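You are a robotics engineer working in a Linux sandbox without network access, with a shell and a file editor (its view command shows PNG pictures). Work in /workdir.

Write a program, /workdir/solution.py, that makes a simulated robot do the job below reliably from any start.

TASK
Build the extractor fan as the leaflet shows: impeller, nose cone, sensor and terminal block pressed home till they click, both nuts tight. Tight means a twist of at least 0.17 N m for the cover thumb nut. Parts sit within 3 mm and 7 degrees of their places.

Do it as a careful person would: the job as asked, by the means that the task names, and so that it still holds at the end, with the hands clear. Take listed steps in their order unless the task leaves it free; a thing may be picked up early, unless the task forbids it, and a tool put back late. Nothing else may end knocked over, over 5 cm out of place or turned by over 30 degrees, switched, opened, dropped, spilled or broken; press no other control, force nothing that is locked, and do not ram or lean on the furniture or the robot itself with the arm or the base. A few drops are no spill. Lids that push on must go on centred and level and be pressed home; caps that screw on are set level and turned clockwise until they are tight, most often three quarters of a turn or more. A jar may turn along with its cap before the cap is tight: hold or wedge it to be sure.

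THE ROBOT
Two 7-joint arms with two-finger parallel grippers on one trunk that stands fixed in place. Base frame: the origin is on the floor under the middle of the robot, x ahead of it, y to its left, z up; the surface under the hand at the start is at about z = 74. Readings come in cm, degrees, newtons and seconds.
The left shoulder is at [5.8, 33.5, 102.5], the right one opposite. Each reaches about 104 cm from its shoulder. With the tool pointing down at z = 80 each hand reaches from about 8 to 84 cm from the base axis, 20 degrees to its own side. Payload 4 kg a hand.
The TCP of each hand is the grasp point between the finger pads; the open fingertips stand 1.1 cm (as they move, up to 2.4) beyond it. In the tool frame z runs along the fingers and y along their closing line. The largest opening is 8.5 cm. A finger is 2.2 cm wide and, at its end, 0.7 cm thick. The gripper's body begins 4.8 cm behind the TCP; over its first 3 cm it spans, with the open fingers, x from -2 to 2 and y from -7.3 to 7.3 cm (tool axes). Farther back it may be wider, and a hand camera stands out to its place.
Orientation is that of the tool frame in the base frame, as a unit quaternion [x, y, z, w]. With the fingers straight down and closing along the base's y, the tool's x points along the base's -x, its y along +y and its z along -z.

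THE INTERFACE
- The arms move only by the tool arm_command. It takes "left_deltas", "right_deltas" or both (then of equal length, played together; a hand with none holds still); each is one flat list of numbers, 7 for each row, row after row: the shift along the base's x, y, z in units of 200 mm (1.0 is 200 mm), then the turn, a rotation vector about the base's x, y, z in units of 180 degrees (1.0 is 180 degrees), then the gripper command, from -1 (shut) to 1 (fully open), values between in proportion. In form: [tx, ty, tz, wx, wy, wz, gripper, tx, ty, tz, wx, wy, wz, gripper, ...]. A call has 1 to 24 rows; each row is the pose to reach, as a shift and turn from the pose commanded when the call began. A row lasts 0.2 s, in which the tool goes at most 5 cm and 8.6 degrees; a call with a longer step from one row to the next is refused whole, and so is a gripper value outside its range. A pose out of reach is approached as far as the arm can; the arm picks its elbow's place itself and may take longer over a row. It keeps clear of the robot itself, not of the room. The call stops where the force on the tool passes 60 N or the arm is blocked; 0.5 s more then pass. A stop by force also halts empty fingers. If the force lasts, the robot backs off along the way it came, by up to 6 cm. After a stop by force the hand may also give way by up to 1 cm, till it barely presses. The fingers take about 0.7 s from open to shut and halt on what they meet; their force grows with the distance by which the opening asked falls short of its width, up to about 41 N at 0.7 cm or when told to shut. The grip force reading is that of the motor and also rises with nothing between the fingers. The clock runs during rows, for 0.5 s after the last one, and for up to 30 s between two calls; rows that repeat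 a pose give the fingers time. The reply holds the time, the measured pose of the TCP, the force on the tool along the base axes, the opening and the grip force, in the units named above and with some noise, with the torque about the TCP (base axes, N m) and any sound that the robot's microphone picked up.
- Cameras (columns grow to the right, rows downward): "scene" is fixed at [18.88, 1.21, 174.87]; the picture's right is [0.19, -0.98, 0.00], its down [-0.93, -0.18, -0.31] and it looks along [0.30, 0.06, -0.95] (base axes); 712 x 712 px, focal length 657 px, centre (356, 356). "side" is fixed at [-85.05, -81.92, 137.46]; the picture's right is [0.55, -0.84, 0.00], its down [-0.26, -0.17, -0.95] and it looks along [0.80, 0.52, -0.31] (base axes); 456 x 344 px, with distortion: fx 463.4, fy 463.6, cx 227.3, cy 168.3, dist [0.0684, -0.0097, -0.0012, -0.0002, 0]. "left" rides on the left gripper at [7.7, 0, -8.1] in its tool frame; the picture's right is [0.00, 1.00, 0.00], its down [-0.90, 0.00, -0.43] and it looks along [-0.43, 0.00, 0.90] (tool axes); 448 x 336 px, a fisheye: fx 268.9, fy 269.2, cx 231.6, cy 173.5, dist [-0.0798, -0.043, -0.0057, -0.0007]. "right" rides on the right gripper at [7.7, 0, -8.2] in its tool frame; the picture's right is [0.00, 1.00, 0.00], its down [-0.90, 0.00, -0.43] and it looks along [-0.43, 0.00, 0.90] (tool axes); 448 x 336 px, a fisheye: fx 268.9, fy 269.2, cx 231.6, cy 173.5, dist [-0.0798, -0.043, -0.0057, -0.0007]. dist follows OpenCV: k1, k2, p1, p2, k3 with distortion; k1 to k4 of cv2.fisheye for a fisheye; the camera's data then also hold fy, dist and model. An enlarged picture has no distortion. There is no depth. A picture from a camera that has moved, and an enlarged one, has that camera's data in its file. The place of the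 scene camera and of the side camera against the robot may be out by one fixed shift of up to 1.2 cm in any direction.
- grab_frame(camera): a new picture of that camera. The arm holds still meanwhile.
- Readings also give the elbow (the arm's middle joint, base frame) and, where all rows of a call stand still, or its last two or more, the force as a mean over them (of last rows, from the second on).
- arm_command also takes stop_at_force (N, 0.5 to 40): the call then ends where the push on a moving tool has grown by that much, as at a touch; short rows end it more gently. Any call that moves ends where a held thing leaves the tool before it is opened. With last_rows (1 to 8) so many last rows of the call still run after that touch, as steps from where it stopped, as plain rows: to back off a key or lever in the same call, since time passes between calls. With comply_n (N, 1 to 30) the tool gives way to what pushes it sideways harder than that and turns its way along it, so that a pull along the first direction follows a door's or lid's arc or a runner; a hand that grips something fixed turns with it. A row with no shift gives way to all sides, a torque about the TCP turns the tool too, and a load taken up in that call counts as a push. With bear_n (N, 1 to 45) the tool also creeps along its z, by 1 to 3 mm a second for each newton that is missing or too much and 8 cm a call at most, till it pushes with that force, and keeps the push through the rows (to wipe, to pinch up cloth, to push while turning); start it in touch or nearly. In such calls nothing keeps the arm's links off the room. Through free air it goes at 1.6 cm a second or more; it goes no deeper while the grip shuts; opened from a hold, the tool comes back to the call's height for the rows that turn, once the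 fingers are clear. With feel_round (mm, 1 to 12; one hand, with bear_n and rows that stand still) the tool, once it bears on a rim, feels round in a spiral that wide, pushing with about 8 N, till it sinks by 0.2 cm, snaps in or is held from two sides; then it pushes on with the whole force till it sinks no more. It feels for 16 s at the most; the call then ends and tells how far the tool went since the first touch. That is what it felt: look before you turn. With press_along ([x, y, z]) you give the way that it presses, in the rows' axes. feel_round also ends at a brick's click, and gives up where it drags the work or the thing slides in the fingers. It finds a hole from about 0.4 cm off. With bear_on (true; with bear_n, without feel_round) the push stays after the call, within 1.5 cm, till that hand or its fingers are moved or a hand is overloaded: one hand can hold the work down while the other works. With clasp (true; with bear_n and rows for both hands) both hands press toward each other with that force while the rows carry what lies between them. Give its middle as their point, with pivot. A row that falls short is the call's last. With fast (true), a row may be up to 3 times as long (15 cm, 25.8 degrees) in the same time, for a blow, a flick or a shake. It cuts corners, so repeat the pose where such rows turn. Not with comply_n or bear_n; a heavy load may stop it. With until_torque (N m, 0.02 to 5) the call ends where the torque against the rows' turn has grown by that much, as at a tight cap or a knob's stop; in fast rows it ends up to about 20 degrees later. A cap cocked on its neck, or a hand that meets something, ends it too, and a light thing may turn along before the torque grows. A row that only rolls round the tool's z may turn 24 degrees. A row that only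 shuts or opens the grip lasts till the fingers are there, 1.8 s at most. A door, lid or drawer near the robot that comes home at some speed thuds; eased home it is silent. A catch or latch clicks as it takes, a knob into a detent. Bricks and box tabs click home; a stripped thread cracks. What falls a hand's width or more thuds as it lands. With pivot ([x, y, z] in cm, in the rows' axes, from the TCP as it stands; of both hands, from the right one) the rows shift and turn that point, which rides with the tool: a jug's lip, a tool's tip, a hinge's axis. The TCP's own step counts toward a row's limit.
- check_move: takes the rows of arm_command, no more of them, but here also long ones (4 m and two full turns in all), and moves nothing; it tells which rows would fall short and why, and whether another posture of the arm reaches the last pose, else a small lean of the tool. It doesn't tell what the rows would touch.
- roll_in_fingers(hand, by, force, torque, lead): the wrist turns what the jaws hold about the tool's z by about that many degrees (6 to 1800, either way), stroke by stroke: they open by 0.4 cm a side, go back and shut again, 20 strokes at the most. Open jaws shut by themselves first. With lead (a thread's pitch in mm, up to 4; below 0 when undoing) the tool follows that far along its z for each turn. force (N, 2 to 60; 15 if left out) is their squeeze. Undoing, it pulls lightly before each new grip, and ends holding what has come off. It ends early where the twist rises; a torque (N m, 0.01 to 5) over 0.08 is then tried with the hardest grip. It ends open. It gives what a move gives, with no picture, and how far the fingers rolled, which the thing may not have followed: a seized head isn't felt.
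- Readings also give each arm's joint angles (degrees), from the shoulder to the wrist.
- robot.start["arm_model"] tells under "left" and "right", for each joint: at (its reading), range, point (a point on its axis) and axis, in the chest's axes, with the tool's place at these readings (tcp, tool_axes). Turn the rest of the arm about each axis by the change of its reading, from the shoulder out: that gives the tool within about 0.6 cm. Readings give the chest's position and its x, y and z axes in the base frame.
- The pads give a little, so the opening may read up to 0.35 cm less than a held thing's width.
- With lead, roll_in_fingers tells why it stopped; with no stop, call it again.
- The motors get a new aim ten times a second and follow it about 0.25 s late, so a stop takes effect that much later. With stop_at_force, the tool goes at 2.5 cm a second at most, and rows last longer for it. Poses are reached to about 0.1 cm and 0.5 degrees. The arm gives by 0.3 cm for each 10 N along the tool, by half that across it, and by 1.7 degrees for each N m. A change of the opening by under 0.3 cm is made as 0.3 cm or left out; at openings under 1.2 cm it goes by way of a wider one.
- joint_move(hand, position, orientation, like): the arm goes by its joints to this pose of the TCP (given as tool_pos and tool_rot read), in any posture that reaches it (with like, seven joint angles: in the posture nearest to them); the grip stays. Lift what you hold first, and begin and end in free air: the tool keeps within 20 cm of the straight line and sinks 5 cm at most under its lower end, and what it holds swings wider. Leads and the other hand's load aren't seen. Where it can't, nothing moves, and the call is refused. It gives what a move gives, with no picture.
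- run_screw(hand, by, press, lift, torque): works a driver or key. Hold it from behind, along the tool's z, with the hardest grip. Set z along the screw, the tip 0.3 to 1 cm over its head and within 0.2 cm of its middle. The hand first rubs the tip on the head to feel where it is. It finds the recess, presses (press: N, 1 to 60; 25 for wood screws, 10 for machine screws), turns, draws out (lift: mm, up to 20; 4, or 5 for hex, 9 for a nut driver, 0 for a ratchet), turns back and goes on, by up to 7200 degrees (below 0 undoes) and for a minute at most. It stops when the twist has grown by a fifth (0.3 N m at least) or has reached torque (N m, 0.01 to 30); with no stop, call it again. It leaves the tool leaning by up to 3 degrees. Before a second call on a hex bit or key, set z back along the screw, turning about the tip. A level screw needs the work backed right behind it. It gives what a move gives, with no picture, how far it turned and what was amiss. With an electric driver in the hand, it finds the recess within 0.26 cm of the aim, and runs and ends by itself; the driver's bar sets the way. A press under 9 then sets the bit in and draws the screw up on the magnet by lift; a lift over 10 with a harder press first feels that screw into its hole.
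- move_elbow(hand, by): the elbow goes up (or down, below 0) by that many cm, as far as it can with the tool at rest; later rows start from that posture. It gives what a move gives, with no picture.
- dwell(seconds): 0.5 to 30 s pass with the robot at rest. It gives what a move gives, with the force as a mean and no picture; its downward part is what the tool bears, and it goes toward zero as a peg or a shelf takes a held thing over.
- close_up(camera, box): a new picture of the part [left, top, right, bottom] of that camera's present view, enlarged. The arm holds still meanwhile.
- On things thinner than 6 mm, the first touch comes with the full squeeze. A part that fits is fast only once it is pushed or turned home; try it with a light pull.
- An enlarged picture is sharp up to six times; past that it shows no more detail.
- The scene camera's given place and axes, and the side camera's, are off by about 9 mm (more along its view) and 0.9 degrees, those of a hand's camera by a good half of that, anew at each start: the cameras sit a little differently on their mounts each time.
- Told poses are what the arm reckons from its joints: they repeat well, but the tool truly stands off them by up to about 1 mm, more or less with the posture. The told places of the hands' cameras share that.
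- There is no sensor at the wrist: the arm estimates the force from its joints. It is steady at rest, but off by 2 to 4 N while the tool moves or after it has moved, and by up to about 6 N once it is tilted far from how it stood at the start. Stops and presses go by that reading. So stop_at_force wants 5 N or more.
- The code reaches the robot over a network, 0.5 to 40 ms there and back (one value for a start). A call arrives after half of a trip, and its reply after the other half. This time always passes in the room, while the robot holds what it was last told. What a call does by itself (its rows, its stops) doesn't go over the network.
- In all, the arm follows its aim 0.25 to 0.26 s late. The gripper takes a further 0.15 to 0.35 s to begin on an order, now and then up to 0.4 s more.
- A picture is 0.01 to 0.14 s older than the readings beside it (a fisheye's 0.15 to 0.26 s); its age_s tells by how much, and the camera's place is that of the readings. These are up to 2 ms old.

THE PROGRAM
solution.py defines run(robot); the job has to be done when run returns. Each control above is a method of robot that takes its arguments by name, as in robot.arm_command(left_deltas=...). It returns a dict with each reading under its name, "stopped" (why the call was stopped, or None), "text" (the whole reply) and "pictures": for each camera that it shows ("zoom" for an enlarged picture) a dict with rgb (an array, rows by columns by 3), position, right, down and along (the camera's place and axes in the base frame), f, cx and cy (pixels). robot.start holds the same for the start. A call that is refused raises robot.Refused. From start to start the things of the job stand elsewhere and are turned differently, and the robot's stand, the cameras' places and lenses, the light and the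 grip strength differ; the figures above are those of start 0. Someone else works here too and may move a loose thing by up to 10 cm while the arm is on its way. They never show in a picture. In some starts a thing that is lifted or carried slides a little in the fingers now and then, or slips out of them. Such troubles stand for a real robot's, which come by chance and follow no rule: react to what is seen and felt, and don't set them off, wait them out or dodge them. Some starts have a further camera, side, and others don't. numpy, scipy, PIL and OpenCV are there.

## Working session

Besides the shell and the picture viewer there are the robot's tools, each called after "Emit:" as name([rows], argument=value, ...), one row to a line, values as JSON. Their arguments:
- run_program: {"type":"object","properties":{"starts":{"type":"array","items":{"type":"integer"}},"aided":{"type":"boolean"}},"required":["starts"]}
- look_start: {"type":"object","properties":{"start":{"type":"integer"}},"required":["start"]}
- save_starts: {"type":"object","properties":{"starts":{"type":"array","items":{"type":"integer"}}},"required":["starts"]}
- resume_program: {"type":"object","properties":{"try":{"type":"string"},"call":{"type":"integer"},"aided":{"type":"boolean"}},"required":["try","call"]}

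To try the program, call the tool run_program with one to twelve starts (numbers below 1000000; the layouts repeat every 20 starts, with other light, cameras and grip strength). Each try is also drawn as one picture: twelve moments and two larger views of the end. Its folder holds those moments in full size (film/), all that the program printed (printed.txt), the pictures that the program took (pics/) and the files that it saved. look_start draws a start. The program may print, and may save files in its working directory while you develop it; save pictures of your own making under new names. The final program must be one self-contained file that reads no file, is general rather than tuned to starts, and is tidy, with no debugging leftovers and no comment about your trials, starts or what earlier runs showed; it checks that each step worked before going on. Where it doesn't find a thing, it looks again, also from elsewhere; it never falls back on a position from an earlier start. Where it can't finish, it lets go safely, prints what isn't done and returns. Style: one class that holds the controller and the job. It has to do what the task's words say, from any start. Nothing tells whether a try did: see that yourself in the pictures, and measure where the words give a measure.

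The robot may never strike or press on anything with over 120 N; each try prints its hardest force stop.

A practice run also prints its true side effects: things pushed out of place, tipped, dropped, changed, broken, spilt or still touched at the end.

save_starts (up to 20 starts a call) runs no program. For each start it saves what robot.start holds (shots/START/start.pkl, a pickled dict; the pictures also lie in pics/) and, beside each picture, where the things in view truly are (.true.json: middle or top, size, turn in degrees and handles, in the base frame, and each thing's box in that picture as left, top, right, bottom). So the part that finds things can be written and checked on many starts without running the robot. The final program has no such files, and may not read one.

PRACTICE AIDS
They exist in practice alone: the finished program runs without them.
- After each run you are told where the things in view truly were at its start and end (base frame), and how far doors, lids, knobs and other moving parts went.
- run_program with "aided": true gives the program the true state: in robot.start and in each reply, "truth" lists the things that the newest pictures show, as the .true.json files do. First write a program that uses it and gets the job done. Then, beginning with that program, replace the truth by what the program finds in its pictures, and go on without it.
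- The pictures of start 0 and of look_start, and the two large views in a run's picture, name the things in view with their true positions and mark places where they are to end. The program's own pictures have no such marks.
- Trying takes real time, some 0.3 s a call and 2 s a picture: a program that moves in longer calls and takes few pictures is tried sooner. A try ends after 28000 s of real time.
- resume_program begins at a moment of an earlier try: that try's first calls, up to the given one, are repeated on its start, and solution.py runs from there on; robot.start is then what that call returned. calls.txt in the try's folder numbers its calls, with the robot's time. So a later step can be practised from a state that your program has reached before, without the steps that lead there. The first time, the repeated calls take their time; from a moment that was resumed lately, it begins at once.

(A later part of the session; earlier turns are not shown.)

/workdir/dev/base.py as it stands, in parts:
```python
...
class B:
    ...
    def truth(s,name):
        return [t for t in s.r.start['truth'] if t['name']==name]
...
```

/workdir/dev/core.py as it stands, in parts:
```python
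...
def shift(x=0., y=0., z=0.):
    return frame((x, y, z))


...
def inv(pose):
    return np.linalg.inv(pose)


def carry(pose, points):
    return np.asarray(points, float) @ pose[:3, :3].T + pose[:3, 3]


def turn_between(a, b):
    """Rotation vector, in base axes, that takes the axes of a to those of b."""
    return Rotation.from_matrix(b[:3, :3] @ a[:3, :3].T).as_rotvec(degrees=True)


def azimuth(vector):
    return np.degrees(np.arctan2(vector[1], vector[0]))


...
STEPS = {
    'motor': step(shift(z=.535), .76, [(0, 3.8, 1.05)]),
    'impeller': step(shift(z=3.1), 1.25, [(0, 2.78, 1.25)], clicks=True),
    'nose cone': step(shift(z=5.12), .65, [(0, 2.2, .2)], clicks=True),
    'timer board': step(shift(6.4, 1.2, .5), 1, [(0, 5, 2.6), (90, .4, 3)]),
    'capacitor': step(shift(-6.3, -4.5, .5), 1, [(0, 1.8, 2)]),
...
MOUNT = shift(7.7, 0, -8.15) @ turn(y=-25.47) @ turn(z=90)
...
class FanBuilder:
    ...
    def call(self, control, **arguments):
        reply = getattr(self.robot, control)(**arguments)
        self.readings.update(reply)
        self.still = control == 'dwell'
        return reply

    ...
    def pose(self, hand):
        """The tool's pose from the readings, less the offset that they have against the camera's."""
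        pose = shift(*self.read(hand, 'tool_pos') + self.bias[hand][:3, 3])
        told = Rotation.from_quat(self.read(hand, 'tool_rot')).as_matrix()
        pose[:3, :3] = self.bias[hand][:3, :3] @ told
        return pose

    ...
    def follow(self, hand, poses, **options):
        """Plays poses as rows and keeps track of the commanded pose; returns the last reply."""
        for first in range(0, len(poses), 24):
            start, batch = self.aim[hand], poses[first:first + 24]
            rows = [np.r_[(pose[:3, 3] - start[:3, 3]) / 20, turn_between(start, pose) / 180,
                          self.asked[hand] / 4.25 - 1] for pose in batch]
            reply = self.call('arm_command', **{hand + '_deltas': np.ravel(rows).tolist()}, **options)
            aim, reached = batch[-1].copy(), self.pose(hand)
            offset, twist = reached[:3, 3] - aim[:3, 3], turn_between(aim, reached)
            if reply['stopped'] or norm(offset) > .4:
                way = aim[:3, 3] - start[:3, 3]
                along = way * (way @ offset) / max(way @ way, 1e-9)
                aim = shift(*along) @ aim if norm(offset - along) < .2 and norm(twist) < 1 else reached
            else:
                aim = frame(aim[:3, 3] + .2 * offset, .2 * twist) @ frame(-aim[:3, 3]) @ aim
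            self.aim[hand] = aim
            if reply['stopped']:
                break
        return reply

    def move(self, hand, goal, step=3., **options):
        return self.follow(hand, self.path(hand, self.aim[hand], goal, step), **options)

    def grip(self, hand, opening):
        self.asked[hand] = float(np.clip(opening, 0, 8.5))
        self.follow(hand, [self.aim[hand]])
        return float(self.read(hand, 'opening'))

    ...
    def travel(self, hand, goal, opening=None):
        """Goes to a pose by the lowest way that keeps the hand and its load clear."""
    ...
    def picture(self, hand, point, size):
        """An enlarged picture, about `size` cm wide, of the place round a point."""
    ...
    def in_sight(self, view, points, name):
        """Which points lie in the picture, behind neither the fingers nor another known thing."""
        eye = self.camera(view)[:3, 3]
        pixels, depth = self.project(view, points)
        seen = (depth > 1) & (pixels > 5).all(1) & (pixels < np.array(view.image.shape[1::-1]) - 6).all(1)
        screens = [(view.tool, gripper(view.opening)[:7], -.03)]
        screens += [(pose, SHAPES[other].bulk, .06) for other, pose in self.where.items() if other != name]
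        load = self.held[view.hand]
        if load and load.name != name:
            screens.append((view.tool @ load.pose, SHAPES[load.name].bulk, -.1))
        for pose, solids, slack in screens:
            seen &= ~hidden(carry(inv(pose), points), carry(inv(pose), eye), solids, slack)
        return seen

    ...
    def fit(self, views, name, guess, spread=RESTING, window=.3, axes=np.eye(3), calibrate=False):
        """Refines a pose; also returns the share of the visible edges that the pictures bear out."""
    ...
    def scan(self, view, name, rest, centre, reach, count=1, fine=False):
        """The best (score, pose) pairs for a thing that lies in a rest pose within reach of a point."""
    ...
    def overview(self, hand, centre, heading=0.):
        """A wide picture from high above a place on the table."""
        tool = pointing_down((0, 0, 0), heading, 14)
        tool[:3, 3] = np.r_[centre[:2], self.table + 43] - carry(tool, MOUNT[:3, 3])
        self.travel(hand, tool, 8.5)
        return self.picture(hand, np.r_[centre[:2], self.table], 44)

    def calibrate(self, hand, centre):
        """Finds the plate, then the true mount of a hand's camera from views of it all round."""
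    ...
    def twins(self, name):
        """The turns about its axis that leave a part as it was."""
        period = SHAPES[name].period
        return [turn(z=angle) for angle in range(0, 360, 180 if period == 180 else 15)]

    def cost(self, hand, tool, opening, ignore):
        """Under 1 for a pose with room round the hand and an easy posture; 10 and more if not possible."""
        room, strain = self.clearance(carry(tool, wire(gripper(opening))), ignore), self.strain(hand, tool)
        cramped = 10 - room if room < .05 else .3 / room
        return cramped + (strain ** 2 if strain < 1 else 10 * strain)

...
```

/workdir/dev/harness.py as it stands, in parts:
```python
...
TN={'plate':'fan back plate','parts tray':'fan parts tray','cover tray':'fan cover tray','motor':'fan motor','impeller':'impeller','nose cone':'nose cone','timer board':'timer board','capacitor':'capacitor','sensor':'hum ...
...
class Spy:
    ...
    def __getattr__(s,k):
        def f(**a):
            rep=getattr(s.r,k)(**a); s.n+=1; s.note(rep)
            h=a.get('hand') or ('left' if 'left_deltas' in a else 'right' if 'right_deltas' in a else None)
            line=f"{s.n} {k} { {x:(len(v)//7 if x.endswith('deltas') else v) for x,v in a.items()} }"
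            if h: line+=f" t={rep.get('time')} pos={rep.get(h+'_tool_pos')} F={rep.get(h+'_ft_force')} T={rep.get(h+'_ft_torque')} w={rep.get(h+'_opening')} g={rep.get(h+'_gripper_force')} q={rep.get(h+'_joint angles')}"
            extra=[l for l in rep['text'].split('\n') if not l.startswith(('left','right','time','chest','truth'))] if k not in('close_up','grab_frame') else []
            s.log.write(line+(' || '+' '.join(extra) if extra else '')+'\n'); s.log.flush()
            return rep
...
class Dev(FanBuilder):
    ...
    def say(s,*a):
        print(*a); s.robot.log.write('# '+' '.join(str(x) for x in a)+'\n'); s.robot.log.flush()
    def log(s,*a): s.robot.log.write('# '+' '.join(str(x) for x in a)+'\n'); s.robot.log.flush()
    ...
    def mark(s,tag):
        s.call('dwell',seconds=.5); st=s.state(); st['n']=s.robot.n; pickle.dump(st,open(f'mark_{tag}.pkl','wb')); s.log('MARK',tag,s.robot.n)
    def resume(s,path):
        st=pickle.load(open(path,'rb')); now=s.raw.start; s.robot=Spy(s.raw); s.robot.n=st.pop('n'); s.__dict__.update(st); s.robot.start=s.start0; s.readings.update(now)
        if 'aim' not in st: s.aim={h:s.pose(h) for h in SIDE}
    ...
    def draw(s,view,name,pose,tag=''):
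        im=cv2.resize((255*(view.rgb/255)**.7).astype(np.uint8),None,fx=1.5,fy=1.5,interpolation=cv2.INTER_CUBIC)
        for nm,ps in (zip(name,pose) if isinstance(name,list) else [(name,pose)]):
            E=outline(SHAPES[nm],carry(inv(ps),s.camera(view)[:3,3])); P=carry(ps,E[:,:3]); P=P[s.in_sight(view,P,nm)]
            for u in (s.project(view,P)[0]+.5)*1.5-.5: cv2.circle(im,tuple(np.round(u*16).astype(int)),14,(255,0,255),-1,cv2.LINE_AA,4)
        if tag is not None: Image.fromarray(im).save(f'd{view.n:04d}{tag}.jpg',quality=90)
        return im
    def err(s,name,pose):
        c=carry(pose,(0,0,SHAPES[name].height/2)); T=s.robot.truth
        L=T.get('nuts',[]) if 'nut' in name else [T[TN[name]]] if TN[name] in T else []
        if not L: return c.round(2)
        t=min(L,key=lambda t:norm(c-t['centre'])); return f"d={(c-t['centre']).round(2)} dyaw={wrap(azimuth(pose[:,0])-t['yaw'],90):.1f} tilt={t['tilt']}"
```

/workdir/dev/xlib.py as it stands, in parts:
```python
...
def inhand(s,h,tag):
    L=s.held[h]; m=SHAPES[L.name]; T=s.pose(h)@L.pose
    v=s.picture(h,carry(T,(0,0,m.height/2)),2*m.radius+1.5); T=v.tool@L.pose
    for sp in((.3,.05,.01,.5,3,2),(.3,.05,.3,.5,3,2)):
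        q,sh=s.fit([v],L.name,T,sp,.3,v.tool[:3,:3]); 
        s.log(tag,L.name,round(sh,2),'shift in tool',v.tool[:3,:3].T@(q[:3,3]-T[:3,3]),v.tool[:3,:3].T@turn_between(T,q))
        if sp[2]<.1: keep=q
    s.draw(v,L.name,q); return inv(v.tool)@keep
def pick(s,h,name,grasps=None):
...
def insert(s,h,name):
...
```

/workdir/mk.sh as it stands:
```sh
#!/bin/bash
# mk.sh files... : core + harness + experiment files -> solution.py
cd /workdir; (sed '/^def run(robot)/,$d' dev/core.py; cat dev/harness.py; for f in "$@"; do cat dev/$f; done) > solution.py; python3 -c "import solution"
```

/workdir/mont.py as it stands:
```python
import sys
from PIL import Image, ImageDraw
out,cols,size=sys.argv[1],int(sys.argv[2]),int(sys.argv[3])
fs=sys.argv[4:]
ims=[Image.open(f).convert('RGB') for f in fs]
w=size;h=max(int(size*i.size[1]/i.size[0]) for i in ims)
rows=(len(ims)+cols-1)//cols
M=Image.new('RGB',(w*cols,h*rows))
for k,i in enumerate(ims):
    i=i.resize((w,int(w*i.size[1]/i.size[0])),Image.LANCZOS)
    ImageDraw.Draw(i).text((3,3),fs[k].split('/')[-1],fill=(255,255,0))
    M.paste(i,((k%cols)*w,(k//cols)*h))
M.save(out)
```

View /workdir/v.png

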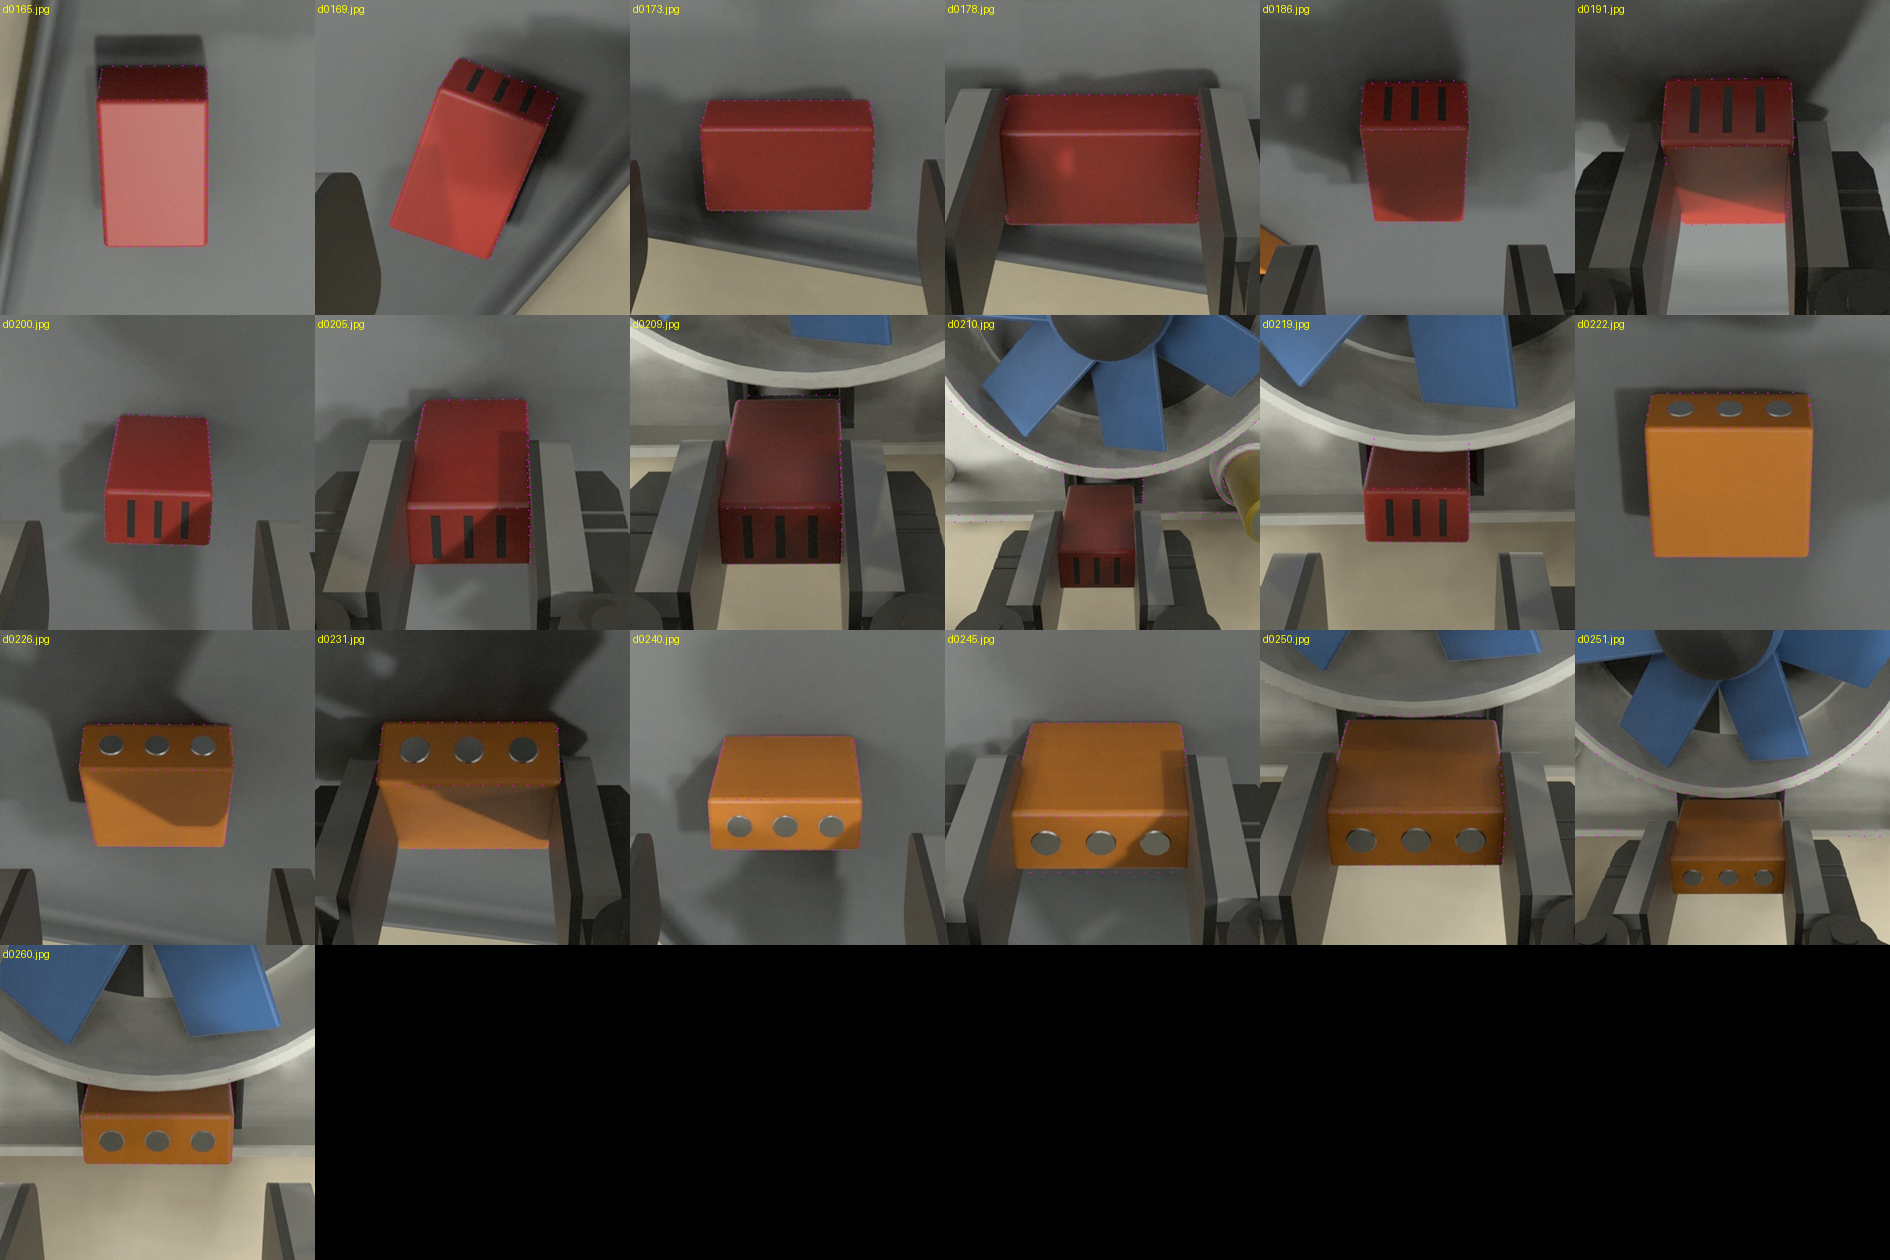

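```bash
cd /workdir && tail -28 runs/010_start0/log.txt | grep -v -e ' dwell' -e close_up -e '#   e' | sed 's/arm_command //; s/left_deltas/L/; s/ T=\[[^]]*\]//; s/ q=\[[^]]*\]//; s/the force on the tool changed.*got/F/' | cut -c1-200
sed -i 's/screens = \[(view.tool, gripper(view.opening)\[:7\], -.03)\]/screens = [(view.tool, gripper(view.opening)[:7], .05)]/' dev/core.py
cat > dev/x4.py <<'E'

def run(robot):
    s=Dev(robot); s.resume('/workdir/runs/010_start0/mark_end.pkl'); h='right'
    s.log('calib',s.calibrate(h,s.where['plate'][:3,3]),(inv(MOUNT)@s.mount[h])[:3,3],turn_between(np.eye(4),inv(MOUNT)@s.mount[h]))
    c=s.where['plate'][:3,3]+(3,-28,0); v=s.overview(h,c); N=[];P=[]
    for name,lev in(('cover tray',0),('cover',.4),('first nut',.4)):
        f=s.scan(v,name,np.eye(4),c+(0,0,lev),12 if lev==0 else 20,3)
        for k in range(1+('nut' in name)):
            p,sh=s.fit([v],name,f[k][1]); N.append(name if k==0 else 'second nut'); P.append(p)
            s.log(name,[round(a,2) for a,_ in f],round(sh,2),s.err(name,p))
    s.draw(v,N,P); s.where.update(zip(N,P)); s.mark('cover')
    name='cover'; pick(s,h,name); job=STEPS[name]; L=s.held[h]; inner=list(STEPS)[:7]
    tw=min(s.twins(name),key=lambda t:s.cost(h,s.where['plate']@job.seat@t@inv(L.pose),L.width+.7,[]))
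    goal=s.where['plate']@job.seat@tw@inv(L.pose)
    s.travel(h,shift(z=9.3)@goal@shift(x=-6)); L.pose=inhand(s,h,'hover')
    v=s.picture(h,carry(goal,(6,0,0))*(1,1,0)+(0,0,s.table+1),20); q,sh=s.fit([v],'plate',s.where['plate'],(.3,.3,.02,.05,.05,1),.3); s.log('plate',round(sh,2),q[:3,3]-s.where['plate'][:3,3],turn_between(s.where['plate'],q)); s.draw(v,'plate',q); s.where['plate']=q
    goal=s.where['plate']@job.seat@tw@inv(L.pose); s.move(h,shift(z=9.3)@goal); s.mark('in_cover')
    s.move(h,shift(z=2.2)@goal,.5,stop_at_force=8); s.move(h,shift(z=-.3)@goal,.2,stop_at_force=8); s.log('touch',s.pose(h)[:3,3]-goal[:3,3])
    s.grip(h,L.width+1.4); s.held[h]=None; s.where[name]=s.where['plate']@job.seat@tw
    for n in inner: s.where.pop(n)
    s.move(h,shift(z=6)@s.aim[h]); s.grip(h,8.5); v=s.picture(h,carry(s.where[name],(0,0,6.7)),22); q,sh=s.fit([v],name,s.where[name],(.1,.1,.5,1,1,2)); s.draw(v,name,q)
    s.say('seated',name,round(sh,2),q[:3,3]-s.where[name][:3,3],turn_between(s.where[name],q),s.robot.truth.get(TN[name],{}).get('foot_top_z')); s.mark('nut1')
    name='first nut'; pick(s,h,name); job=STEPS[name]; L=s.held[h]
    tw=min(s.twins(name),key=lambda t:s.cost(h,s.where['plate']@job.seat@t@inv(L.pose),L.width+.7,['cover','plate']))
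    goal=s.where['plate']@job.seat@tw@inv(L.pose); s.travel(h,shift(z=2.4)@goal); L.pose=inhand(s,h,'hover')
    v=s.picture(h,(s.where['plate']@job.seat)[:3,3],13); q,sh=s.fit([v],'cover',s.where['cover'],(.3,.3,.02,.05,.05,1),.2); s.log('cover',round(sh,2),(q@job.seat)[:3,3]-(s.where['cover']@job.seat)[:3,3]); s.draw(v,'cover',q)
    goal=s.where['plate']@job.seat@tw@inv(L.pose); s.move(h,shift(z=1.4)@goal,1.); s.mark('in_nut1')
    s.move(h,shift(z=.3)@goal,.15,stop_at_force=6); s.log('touch',s.pose(h)[:3,3]-goal[:3,3]); s.mark('on_nut1')
    for k in range(5):
        r=s.call('roll_in_fingers',hand=h,by=360,force=15,torque=.22,lead=1.); s.log(s.pose(h)[:3,3]-goal[:3,3],azimuth(s.pose(h)[:,0]))
        v=s.picture(h,carry(s.pose(h),(0,0,2.3)),6); s.draw(v,name,s.pose(h)@L.pose); s.log([(t['centre'],t['yaw'],t['foot_top_z']) for t in s.robot.truth['nuts']],s.robot.truth['fan cover'])
    s.mark('end')
E
./mk.sh xlib.py x4.py; grep MARK runs/010_start0/log.txt | tail -1; tail -2 runs/010_start0/calls.txt
```

```text
# hover terminal block 0.91 shift in tool [0.023 0.    0.146] [-0.228  2.175 -0.062]
# plate 0.97 [-0.001  0.064 -0.006] [-0.002 -0.004  0.097]
252 {'L': 2} t=360.2 pos=[35.72, -1.23, 79.83] F=[-0.1, 1.5, -1.0] w=2.99 g=40.6
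# hover err [-0.034 -0.05   1.235] [-0.047  0.23  -0.115]
# MARK in_block 253
254 {'L': 11, 'stop_at_force': 8} t=364.1 pos=[35.84, -1.2, 78.75] F=[-0.7, 0.5, 1.1] w=2.99 g=40.8 || stopped in row 11 (left hand): F
# touch [ 0.086 -0.02   0.155]
255 {'L': 12, 'stop_at_force': 20} t=366.3 pos=[35.85, -1.21, 78.75] F=[-0.2, 1.3, 4.1] w=2.99 g=40.9 || stopped in row 8 (left hand): F
# press 20 [ 0.096 -0.03   0.155]
256 {'L': 12, 'stop_at_force': 30} t=369.3 pos=[35.78, -1.19, 78.58] F=[-0.9, 2.2, 2.5] w=2.99 g=40.6 || heard: snap stopped in row 12 (left hand): F
# press 30 [ 0.026 -0.01  -0.015]
257 {'L': 1} t=370.7 pos=[35.79, -1.18, 78.58] F=[0.5, 1.1, -1.0] w=3.67 g=0.2
258 {'L': 4} t=372.0 pos=[35.79, -1.18, 82.54] F=[-0.2, 1.0, -0.8] w=3.67 g=0.0
# seated terminal block 0.95 [ 0.022  0.002 -0.019] [74.5, 77.5]
261 {'L': 22} t=378.2 pos=[37.99, 41.87, 105.97] F=[-0.5, 2.5, -2.3] w=8.47 g=0.0
# MARK end 262
# MARK end 262
261 378.2 s arm_command
262 379.2 s dwell
```

Emit:
resume_program(try="010_start0", call=262, aided=true)

```text
start 0: the program ran to its end; ended at 657 s after 84 calls; force stops 0; side effects: none; picture: runs/011_start0/film.png
truly, at the start (base frame, cm): fan back plate middle [41.8, 0.3, 78.1], turned -76.0 degrees; fan motor middle [35.1, 22.1, 76.3], turned -88.0 degrees; timer board middle [52.1, 22.7, 76.5], turned -88.0 degrees; capacitor middle [53.3, 26.5, 76.3], turned 18.0 degrees; fan cover middle [48.4, -25.7, 78.6], turned 172.0 degrees; impeller middle [34.6, 32.9, 75.7], turned -161.0 degrees; nose cone middle [41.4, 24.6, 75.1], turned 37.0 degrees; humidity sensor middle [43.0, 37.3, 75.0], turned -102.0 degrees; terminal block middle [50.0, 31.3, 75.0], turned 28.0 degrees; cover thumb nut middle [33.4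, -16.5, 75.5], turned -1.0 degrees; cover thumb nut middle [31.8, -30.0, 75.5], turned -60.0 degrees; fan parts tray middle [44.4, 28.5, 74.7], turned -88.0 degrees; fan leaflet middle [78.0, 11.9, 87.3], turned -104.0 degrees; fan cover tray middle [44.3, -26.1, 74.6], turned -101.0 degrees
truly, at the end (base frame, cm): fan back plate middle [41.5, 0.4, 78.1], turned -75.0 degrees; timer board middle [44.3, -5.6, 76.6], turned -75.0 degrees; capacitor middle [35.6, 5.3, 76.4], turned 64.0 degrees; fan cover middle [41.6, 0.4, 78.7], turned -76.0 degrees; impeller middle [41.5, 0.4, 78.5], turned -145.0 degrees; nose cone middle [41.6, 0.4, 80.0], turned -37.0 degrees; humidity sensor middle [40.4, 6.7, 76.2], turned 103.0 degrees; terminal block middle [35.4, -1.3, 76.0], turned 105.0 degrees; cover thumb nut middle [33.4, -16.5, 75.5], turned -1.0 degrees; cover thumb nut middle [37.0, -7.5, 82.5], turned -137.0 degrees; fan cover tray middle [44.3, -26.1, 74.6], turned -101.0 degrees; fan parts tray middle [44.4, 28.5, 74.7], turned -88.0 degrees; fan leaflet middle [78.0, 11.9, 87.3], turned -104.0 degrees
seated cover 0.96 [0.009 0.032 0.055] [-0.114  0.059 -0.056] [74.5, 82.9]
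```

```bash
cd /workdir && cat > lg.sh <<'E'
#!/bin/bash
# lg.sh run : condensed log
grep -v -e ' dwell' -e close_up -e '#   e' /workdir/runs/$1*/log.txt | sed 's/arm_command //; s/left_deltas/L/; s/right_deltas/R/; s/ q=\[[^]]*\]//; s/the force on the tool changed.*got/F/; s/np.float64//g'
E
chmod +x lg.sh; ./lg.sh 011 | sed -n '/calib/,$p' | cut -c1-420; python3 mont.py v.png 5 380 $(ls runs/011_start0/d*.jpg)
```

```text
# calib 0.8480883254958086 [0.115 0.123 0.997] [ 0.347 -0.184  0.309]
287 {'R': 16} t=426.2 pos=[39.31, -27.67, 107.21] F=[-2.5, 4.0, -0.5] T=[-0.54, -0.29, -0.21] w=8.51 g=0.0
# cover tray [0.93, 0.55, 0.5] 0.68 d=[ 0.12  0.02 -0.05] dyaw=-0.2 tilt=0
# cover [0.89, 0.69, 0.61] 0.95 d=[-0.04 -0.1  -0.1 ] dyaw=-0.3 tilt=0
# first nut [0.84, 0.76, 0.41] 0.82 d=[-0.03 -0.01 -0.07] dyaw=-30.0 tilt=0
# first nut [0.84, 0.76, 0.41] 0.75 d=[ 0.08 -0.09 -0.07] dyaw=4.7 tilt=0
# MARK cover 290
291 {'R': 10} t=439.3 pos=[48.39, -25.7, 86.45] F=[-0.4, 2.0, -0.6] T=[-0.38, -0.12, -0.06] w=4.84 g=0.1
# look cover 0.95 [0.019 0.033 0.008] cost 0.33 4.8 -8.349369535965755
294 {'R': 1} t=441.1 pos=[48.36, -25.7, 86.49] F=[-0.4, 1.9, -0.6] T=[-0.38, -0.12, -0.05] w=4.84 g=0.1
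295 {'R': 8, 'stop_at_force': 10} t=443.3 pos=[48.43, -25.71, 83.67] F=[-1.4, 1.1, 1.1] T=[-0.19, -0.17, 0.04] w=4.84 g=0.0
# at grasp [ 0.08  -0.037  0.005]
296 {'R': 1} t=444.9 pos=[48.43, -25.7, 83.68] F=[-0.5, 1.6, 1.0] T=[-0.34, -0.13, 0.03] w=3.41 g=40.9
# held 3.41 [-0.087 -0.029  9.281]
# closed cover 0.94 shift in tool [-0.004 -0.014 -0.01 ] [-0.132 -0.29  -0.076]
# closed cover 0.96 shift in tool [ 0.022 -0.013 -0.037] [-0.135 -0.134 -0.123]
299 {'R': 3} t=447.2 pos=[48.36, -25.73, 85.7] F=[-2.0, 0.8, -2.5] T=[-0.26, -0.41, -0.2] w=3.41 g=41.0
300 {'R': 23} t=452.6 pos=[43.35, -5.39, 93.01] F=[-0.3, 1.0, -3.3] T=[-0.16, -0.06, 0.02] w=3.41 g=40.5
# hover cover 0.93 shift in tool [ 0.009 -0.001 -0.007] [0.019 0.089 0.005]
# hover cover 0.94 shift in tool [ 0.028 -0.004 -0.026] [ 0.044  0.199 -0.015]
# plate 0.73 [ 0.025 -0.016 -0.004] [-0.008 -0.007 -0.142]
304 {'R': 3} t=455.2 pos=[41.86, 0.42, 93.05] F=[-1.1, -0.2, -1.5] T=[0.0, -0.2, 0.04] w=3.41 g=41.2
# MARK in_cover 305
306 {'R': 19, 'stop_at_force': 8} t=460.5 pos=[41.92, 0.41, 85.91] F=[-1.1, 0.9, -1.2] T=[-0.2, -0.16, 0.01] w=3.41 g=40.8
307 {'R': 17, 'stop_at_force': 8} t=464.4 pos=[41.88, 0.45, 83.81] F=[-1.3, -0.9, 6.6] T=[-0.29, 0.25, 0.04] w=3.41 g=41.1
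# touch [0.022 0.035 0.031]
308 {'R': 1} t=466.6 pos=[41.89, 0.45, 83.82] F=[0.2, 0.9, 0.0] T=[-0.18, 0.16, 0.0] w=4.8 g=0.1
309 {'R': 3} t=467.7 pos=[41.91, 0.37, 89.53] F=[-1.1, 2.4, -1.4] T=[-0.34, -0.16, -0.16] w=4.8 g=0.0
310 {'R': 1} t=469.1 pos=[41.91, 0.38, 89.51] F=[-1.2, 2.4, -1.1] T=[-0.35, -0.16, -0.13] w=8.47 g=0.0
# seated cover 0.96 [0.009 0.032 0.055] [-0.114  0.059 -0.056] [74.5, 82.9]
# MARK nut1 313
314 {'R': 15} t=475.0 pos=[31.68, -29.98, 80.31] F=[-1.0, 2.0, -0.8] T=[-0.37, 0.01, 0.05] w=3.96 g=0.1
# look first nut 0.79 [ 0.068 -0.115  0.001] cost 12.17 3.9 164.99695290126033
317 {'R': 2} t=477.0 pos=[31.81, -30.0, 80.34] F=[-0.2, 1.1, -0.1] T=[-0.2, 0.01, -0.15] w=3.96 g=0.1
318 {'R': 7, 'stop_at_force': 10} t=478.9 pos=[31.77, -29.96, 77.83] F=[0.9, 0.8, 0.0] T=[-0.05, 0.03, -0.01] w=3.96 g=0.1
# at grasp [-0.028  0.049 -0.076]
319 {'R': 1} t=480.1 pos=[31.77, -29.96, 77.84] F=[0.8, 0.8, 0.1] T=[-0.05, 0.03, -0.02] w=2.49 g=40.2
# held 2.49 [-0.027 -0.051  3.425]
# closed first nut 0.9 shift in tool [-0.036 -0.028 -0.   ] [-0.014 -3.251 -0.011]
# closed first nut 0.92 shift in tool [-0.029 -0.029 -0.011] [-0.005 -3.271 -0.005]
322 {'R': 3} t=482.3 pos=[31.76, -30.01, 79.9] F=[-1.0, 0.9, -0.9] T=[-0.22, -0.03, -0.11] w=2.49 g=40.7
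323 {'R': 16} t=486.2 pos=[37.19, -7.49, 86.96] F=[-1.5, 1.3, -0.9] T=[-0.34, -0.23, 0.02] w=2.49 g=41.0
# hover first nut 0.78 shift in tool [-0.024  0.009  0.003] [-0.357 -0.517 -0.39 ]
# hover first nut 0.81 shift in tool [-0.077  0.006  0.126] [-0.307  0.369 -0.242]
# cover 0.98 [0.067 0.025 0.021]
327 {'R': 2} t=488.3 pos=[37.24, -7.55, 85.99] F=[-0.2, -0.4, 0.1] T=[-0.12, -0.09, -0.01] w=2.49 g=41.1
# MARK in_nut1 328
329 {'R': 10, 'stop_at_force': 6} t=491.6 pos=[37.25, -7.57, 85.32] F=[0.2, 1.8, 2.7] T=[-0.41, -0.1, -0.06] w=2.49 g=40.9 || stopped in row 9 (right hand): F
# touch [ 0.043 -0.025  0.71 ]
# MARK on_nut1 330
331 roll_in_fingers {'hand': 'right', 'by': 360, 'force': 15, 'torque': 0.22, 'lead': 1.0} t=515.1 pos=[37.05, -7.54, 85.27] F=[-0.3, -1.0, -0.6] T=[0.1, 0.08, -0.11] w=3.72 g=0.0 || fingers rolled: 360.0 strokes: 3
# [-0.157  0.005  0.66 ] -91.884264154995
# [([33.4, -16.5, 75.5], -1.0, [74.4, 76.6]), ([37.1, -7.4, 82.9], -138.0, [81.8, 84.0])] {'name': 'fan cover', 'centre': [41.8, 0.4, 78.7], 'size': [17.0, 17.0, 8.4], 'yaw': -76.0, 'tilt': 0, 'foot_top_z': [74.5, 82.9]}
334 roll_in_fingers {'hand': 'right', 'by': 360, 'force': 15, 'torque': 0.22, 'lead': 1.0} t=550.6 pos=[37.02, -7.5, 85.22] F=[-2.1, 0.0, -0.6] T=[-0.05, -0.24, -0.11] w=3.63 g=0.0 || fingers rolled: 360.0 strokes: 4
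# [-0.175  0.033  0.623] -91.24756892194014
# [([33.4, -16.5, 75.5], -1.0, [74.4, 76.6]), ([37.0, -7.4, 82.8], -137.0, [81.7, 83.9])] {'name': 'fan cover', 'centre': [41.7, 0.4, 78.7], 'size': [17.0, 17.0, 8.4], 'yaw': -76.0, 'tilt': 0, 'foot_top_z': [74.5, 82.9]}
337 roll_in_fingers {'hand': 'right', 'by': 360, 'force': 15, 'torque': 0.22, 'lead': 1.0} t=585.4 pos=[36.99, -7.48, 85.17] F=[-0.6, 2.0, 0.6] T=[-0.49, -0.06, -0.2] w=3.63 g=0.0 || fingers rolled: 360.0 strokes: 4
# [-0.221  0.076  0.584] -91.28581917430711
# [([33.4, -16.5, 75.5], -1.0, [74.4, 76.6]), ([37.0, -7.4, 82.7], -137.0, [81.6, 83.8])] {'name': 'fan cover', 'centre': [41.7, 0.4, 78.7], 'size': [17.0, 17.0, 8.4], 'yaw': -76.0, 'tilt': 0, 'foot_top_z': [74.5, 82.9]}
340 roll_in_fingers {'hand': 'right', 'by': 360, 'force': 15, 'torque': 0.22, 'lead': 1.0} t=620.2 pos=[36.96, -7.53, 85.13] F=[-0.6, 0.5, -0.6] T=[0.01, -0.21, -0.15] w=3.63 g=0.2 || fingers rolled: 360.0 strokes: 4
# [-0.234  0.01   0.521] -91.35229939161061
# [([33.4, -16.5, 75.5], -1.0, [74.4, 76.6]), ([37.0, -7.4, 82.6], -137.0, [81.5, 83.7])] {'name': 'fan cover', 'centre': [41.7, 0.4, 78.7], 'size': [17.0, 17.0, 8.4], 'yaw': -76.0, 'tilt': 0, 'foot_top_z': [74.5, 82.9]}
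343 roll_in_fingers {'hand': 'right', 'by': 360, 'force': 15, 'torque': 0.22, 'lead': 1.0} t=655.2 pos=[36.92, -7.62, 85.14] F=[-3.0, 1.7, 0.9] T=[-0.28, -0.37, -0.08] w=3.63 g=0.1 || fingers rolled: 360.0 strokes: 4
# [-0.29  -0.077  0.512] -91.51526096736768
# [([33.4, -16.5, 75.5], -1.0, [74.4, 76.6]), ([37.0, -7.5, 82.5], -137.0, [81.4, 83.6])] {'name': 'fan cover', 'centre': [41.6, 0.4, 78.7], 'size': [17.0, 17.0, 8.4], 'yaw': -76.0, 'tilt': 0, 'foot_top_z': [74.5, 82.9]}
# MARK end 346
```

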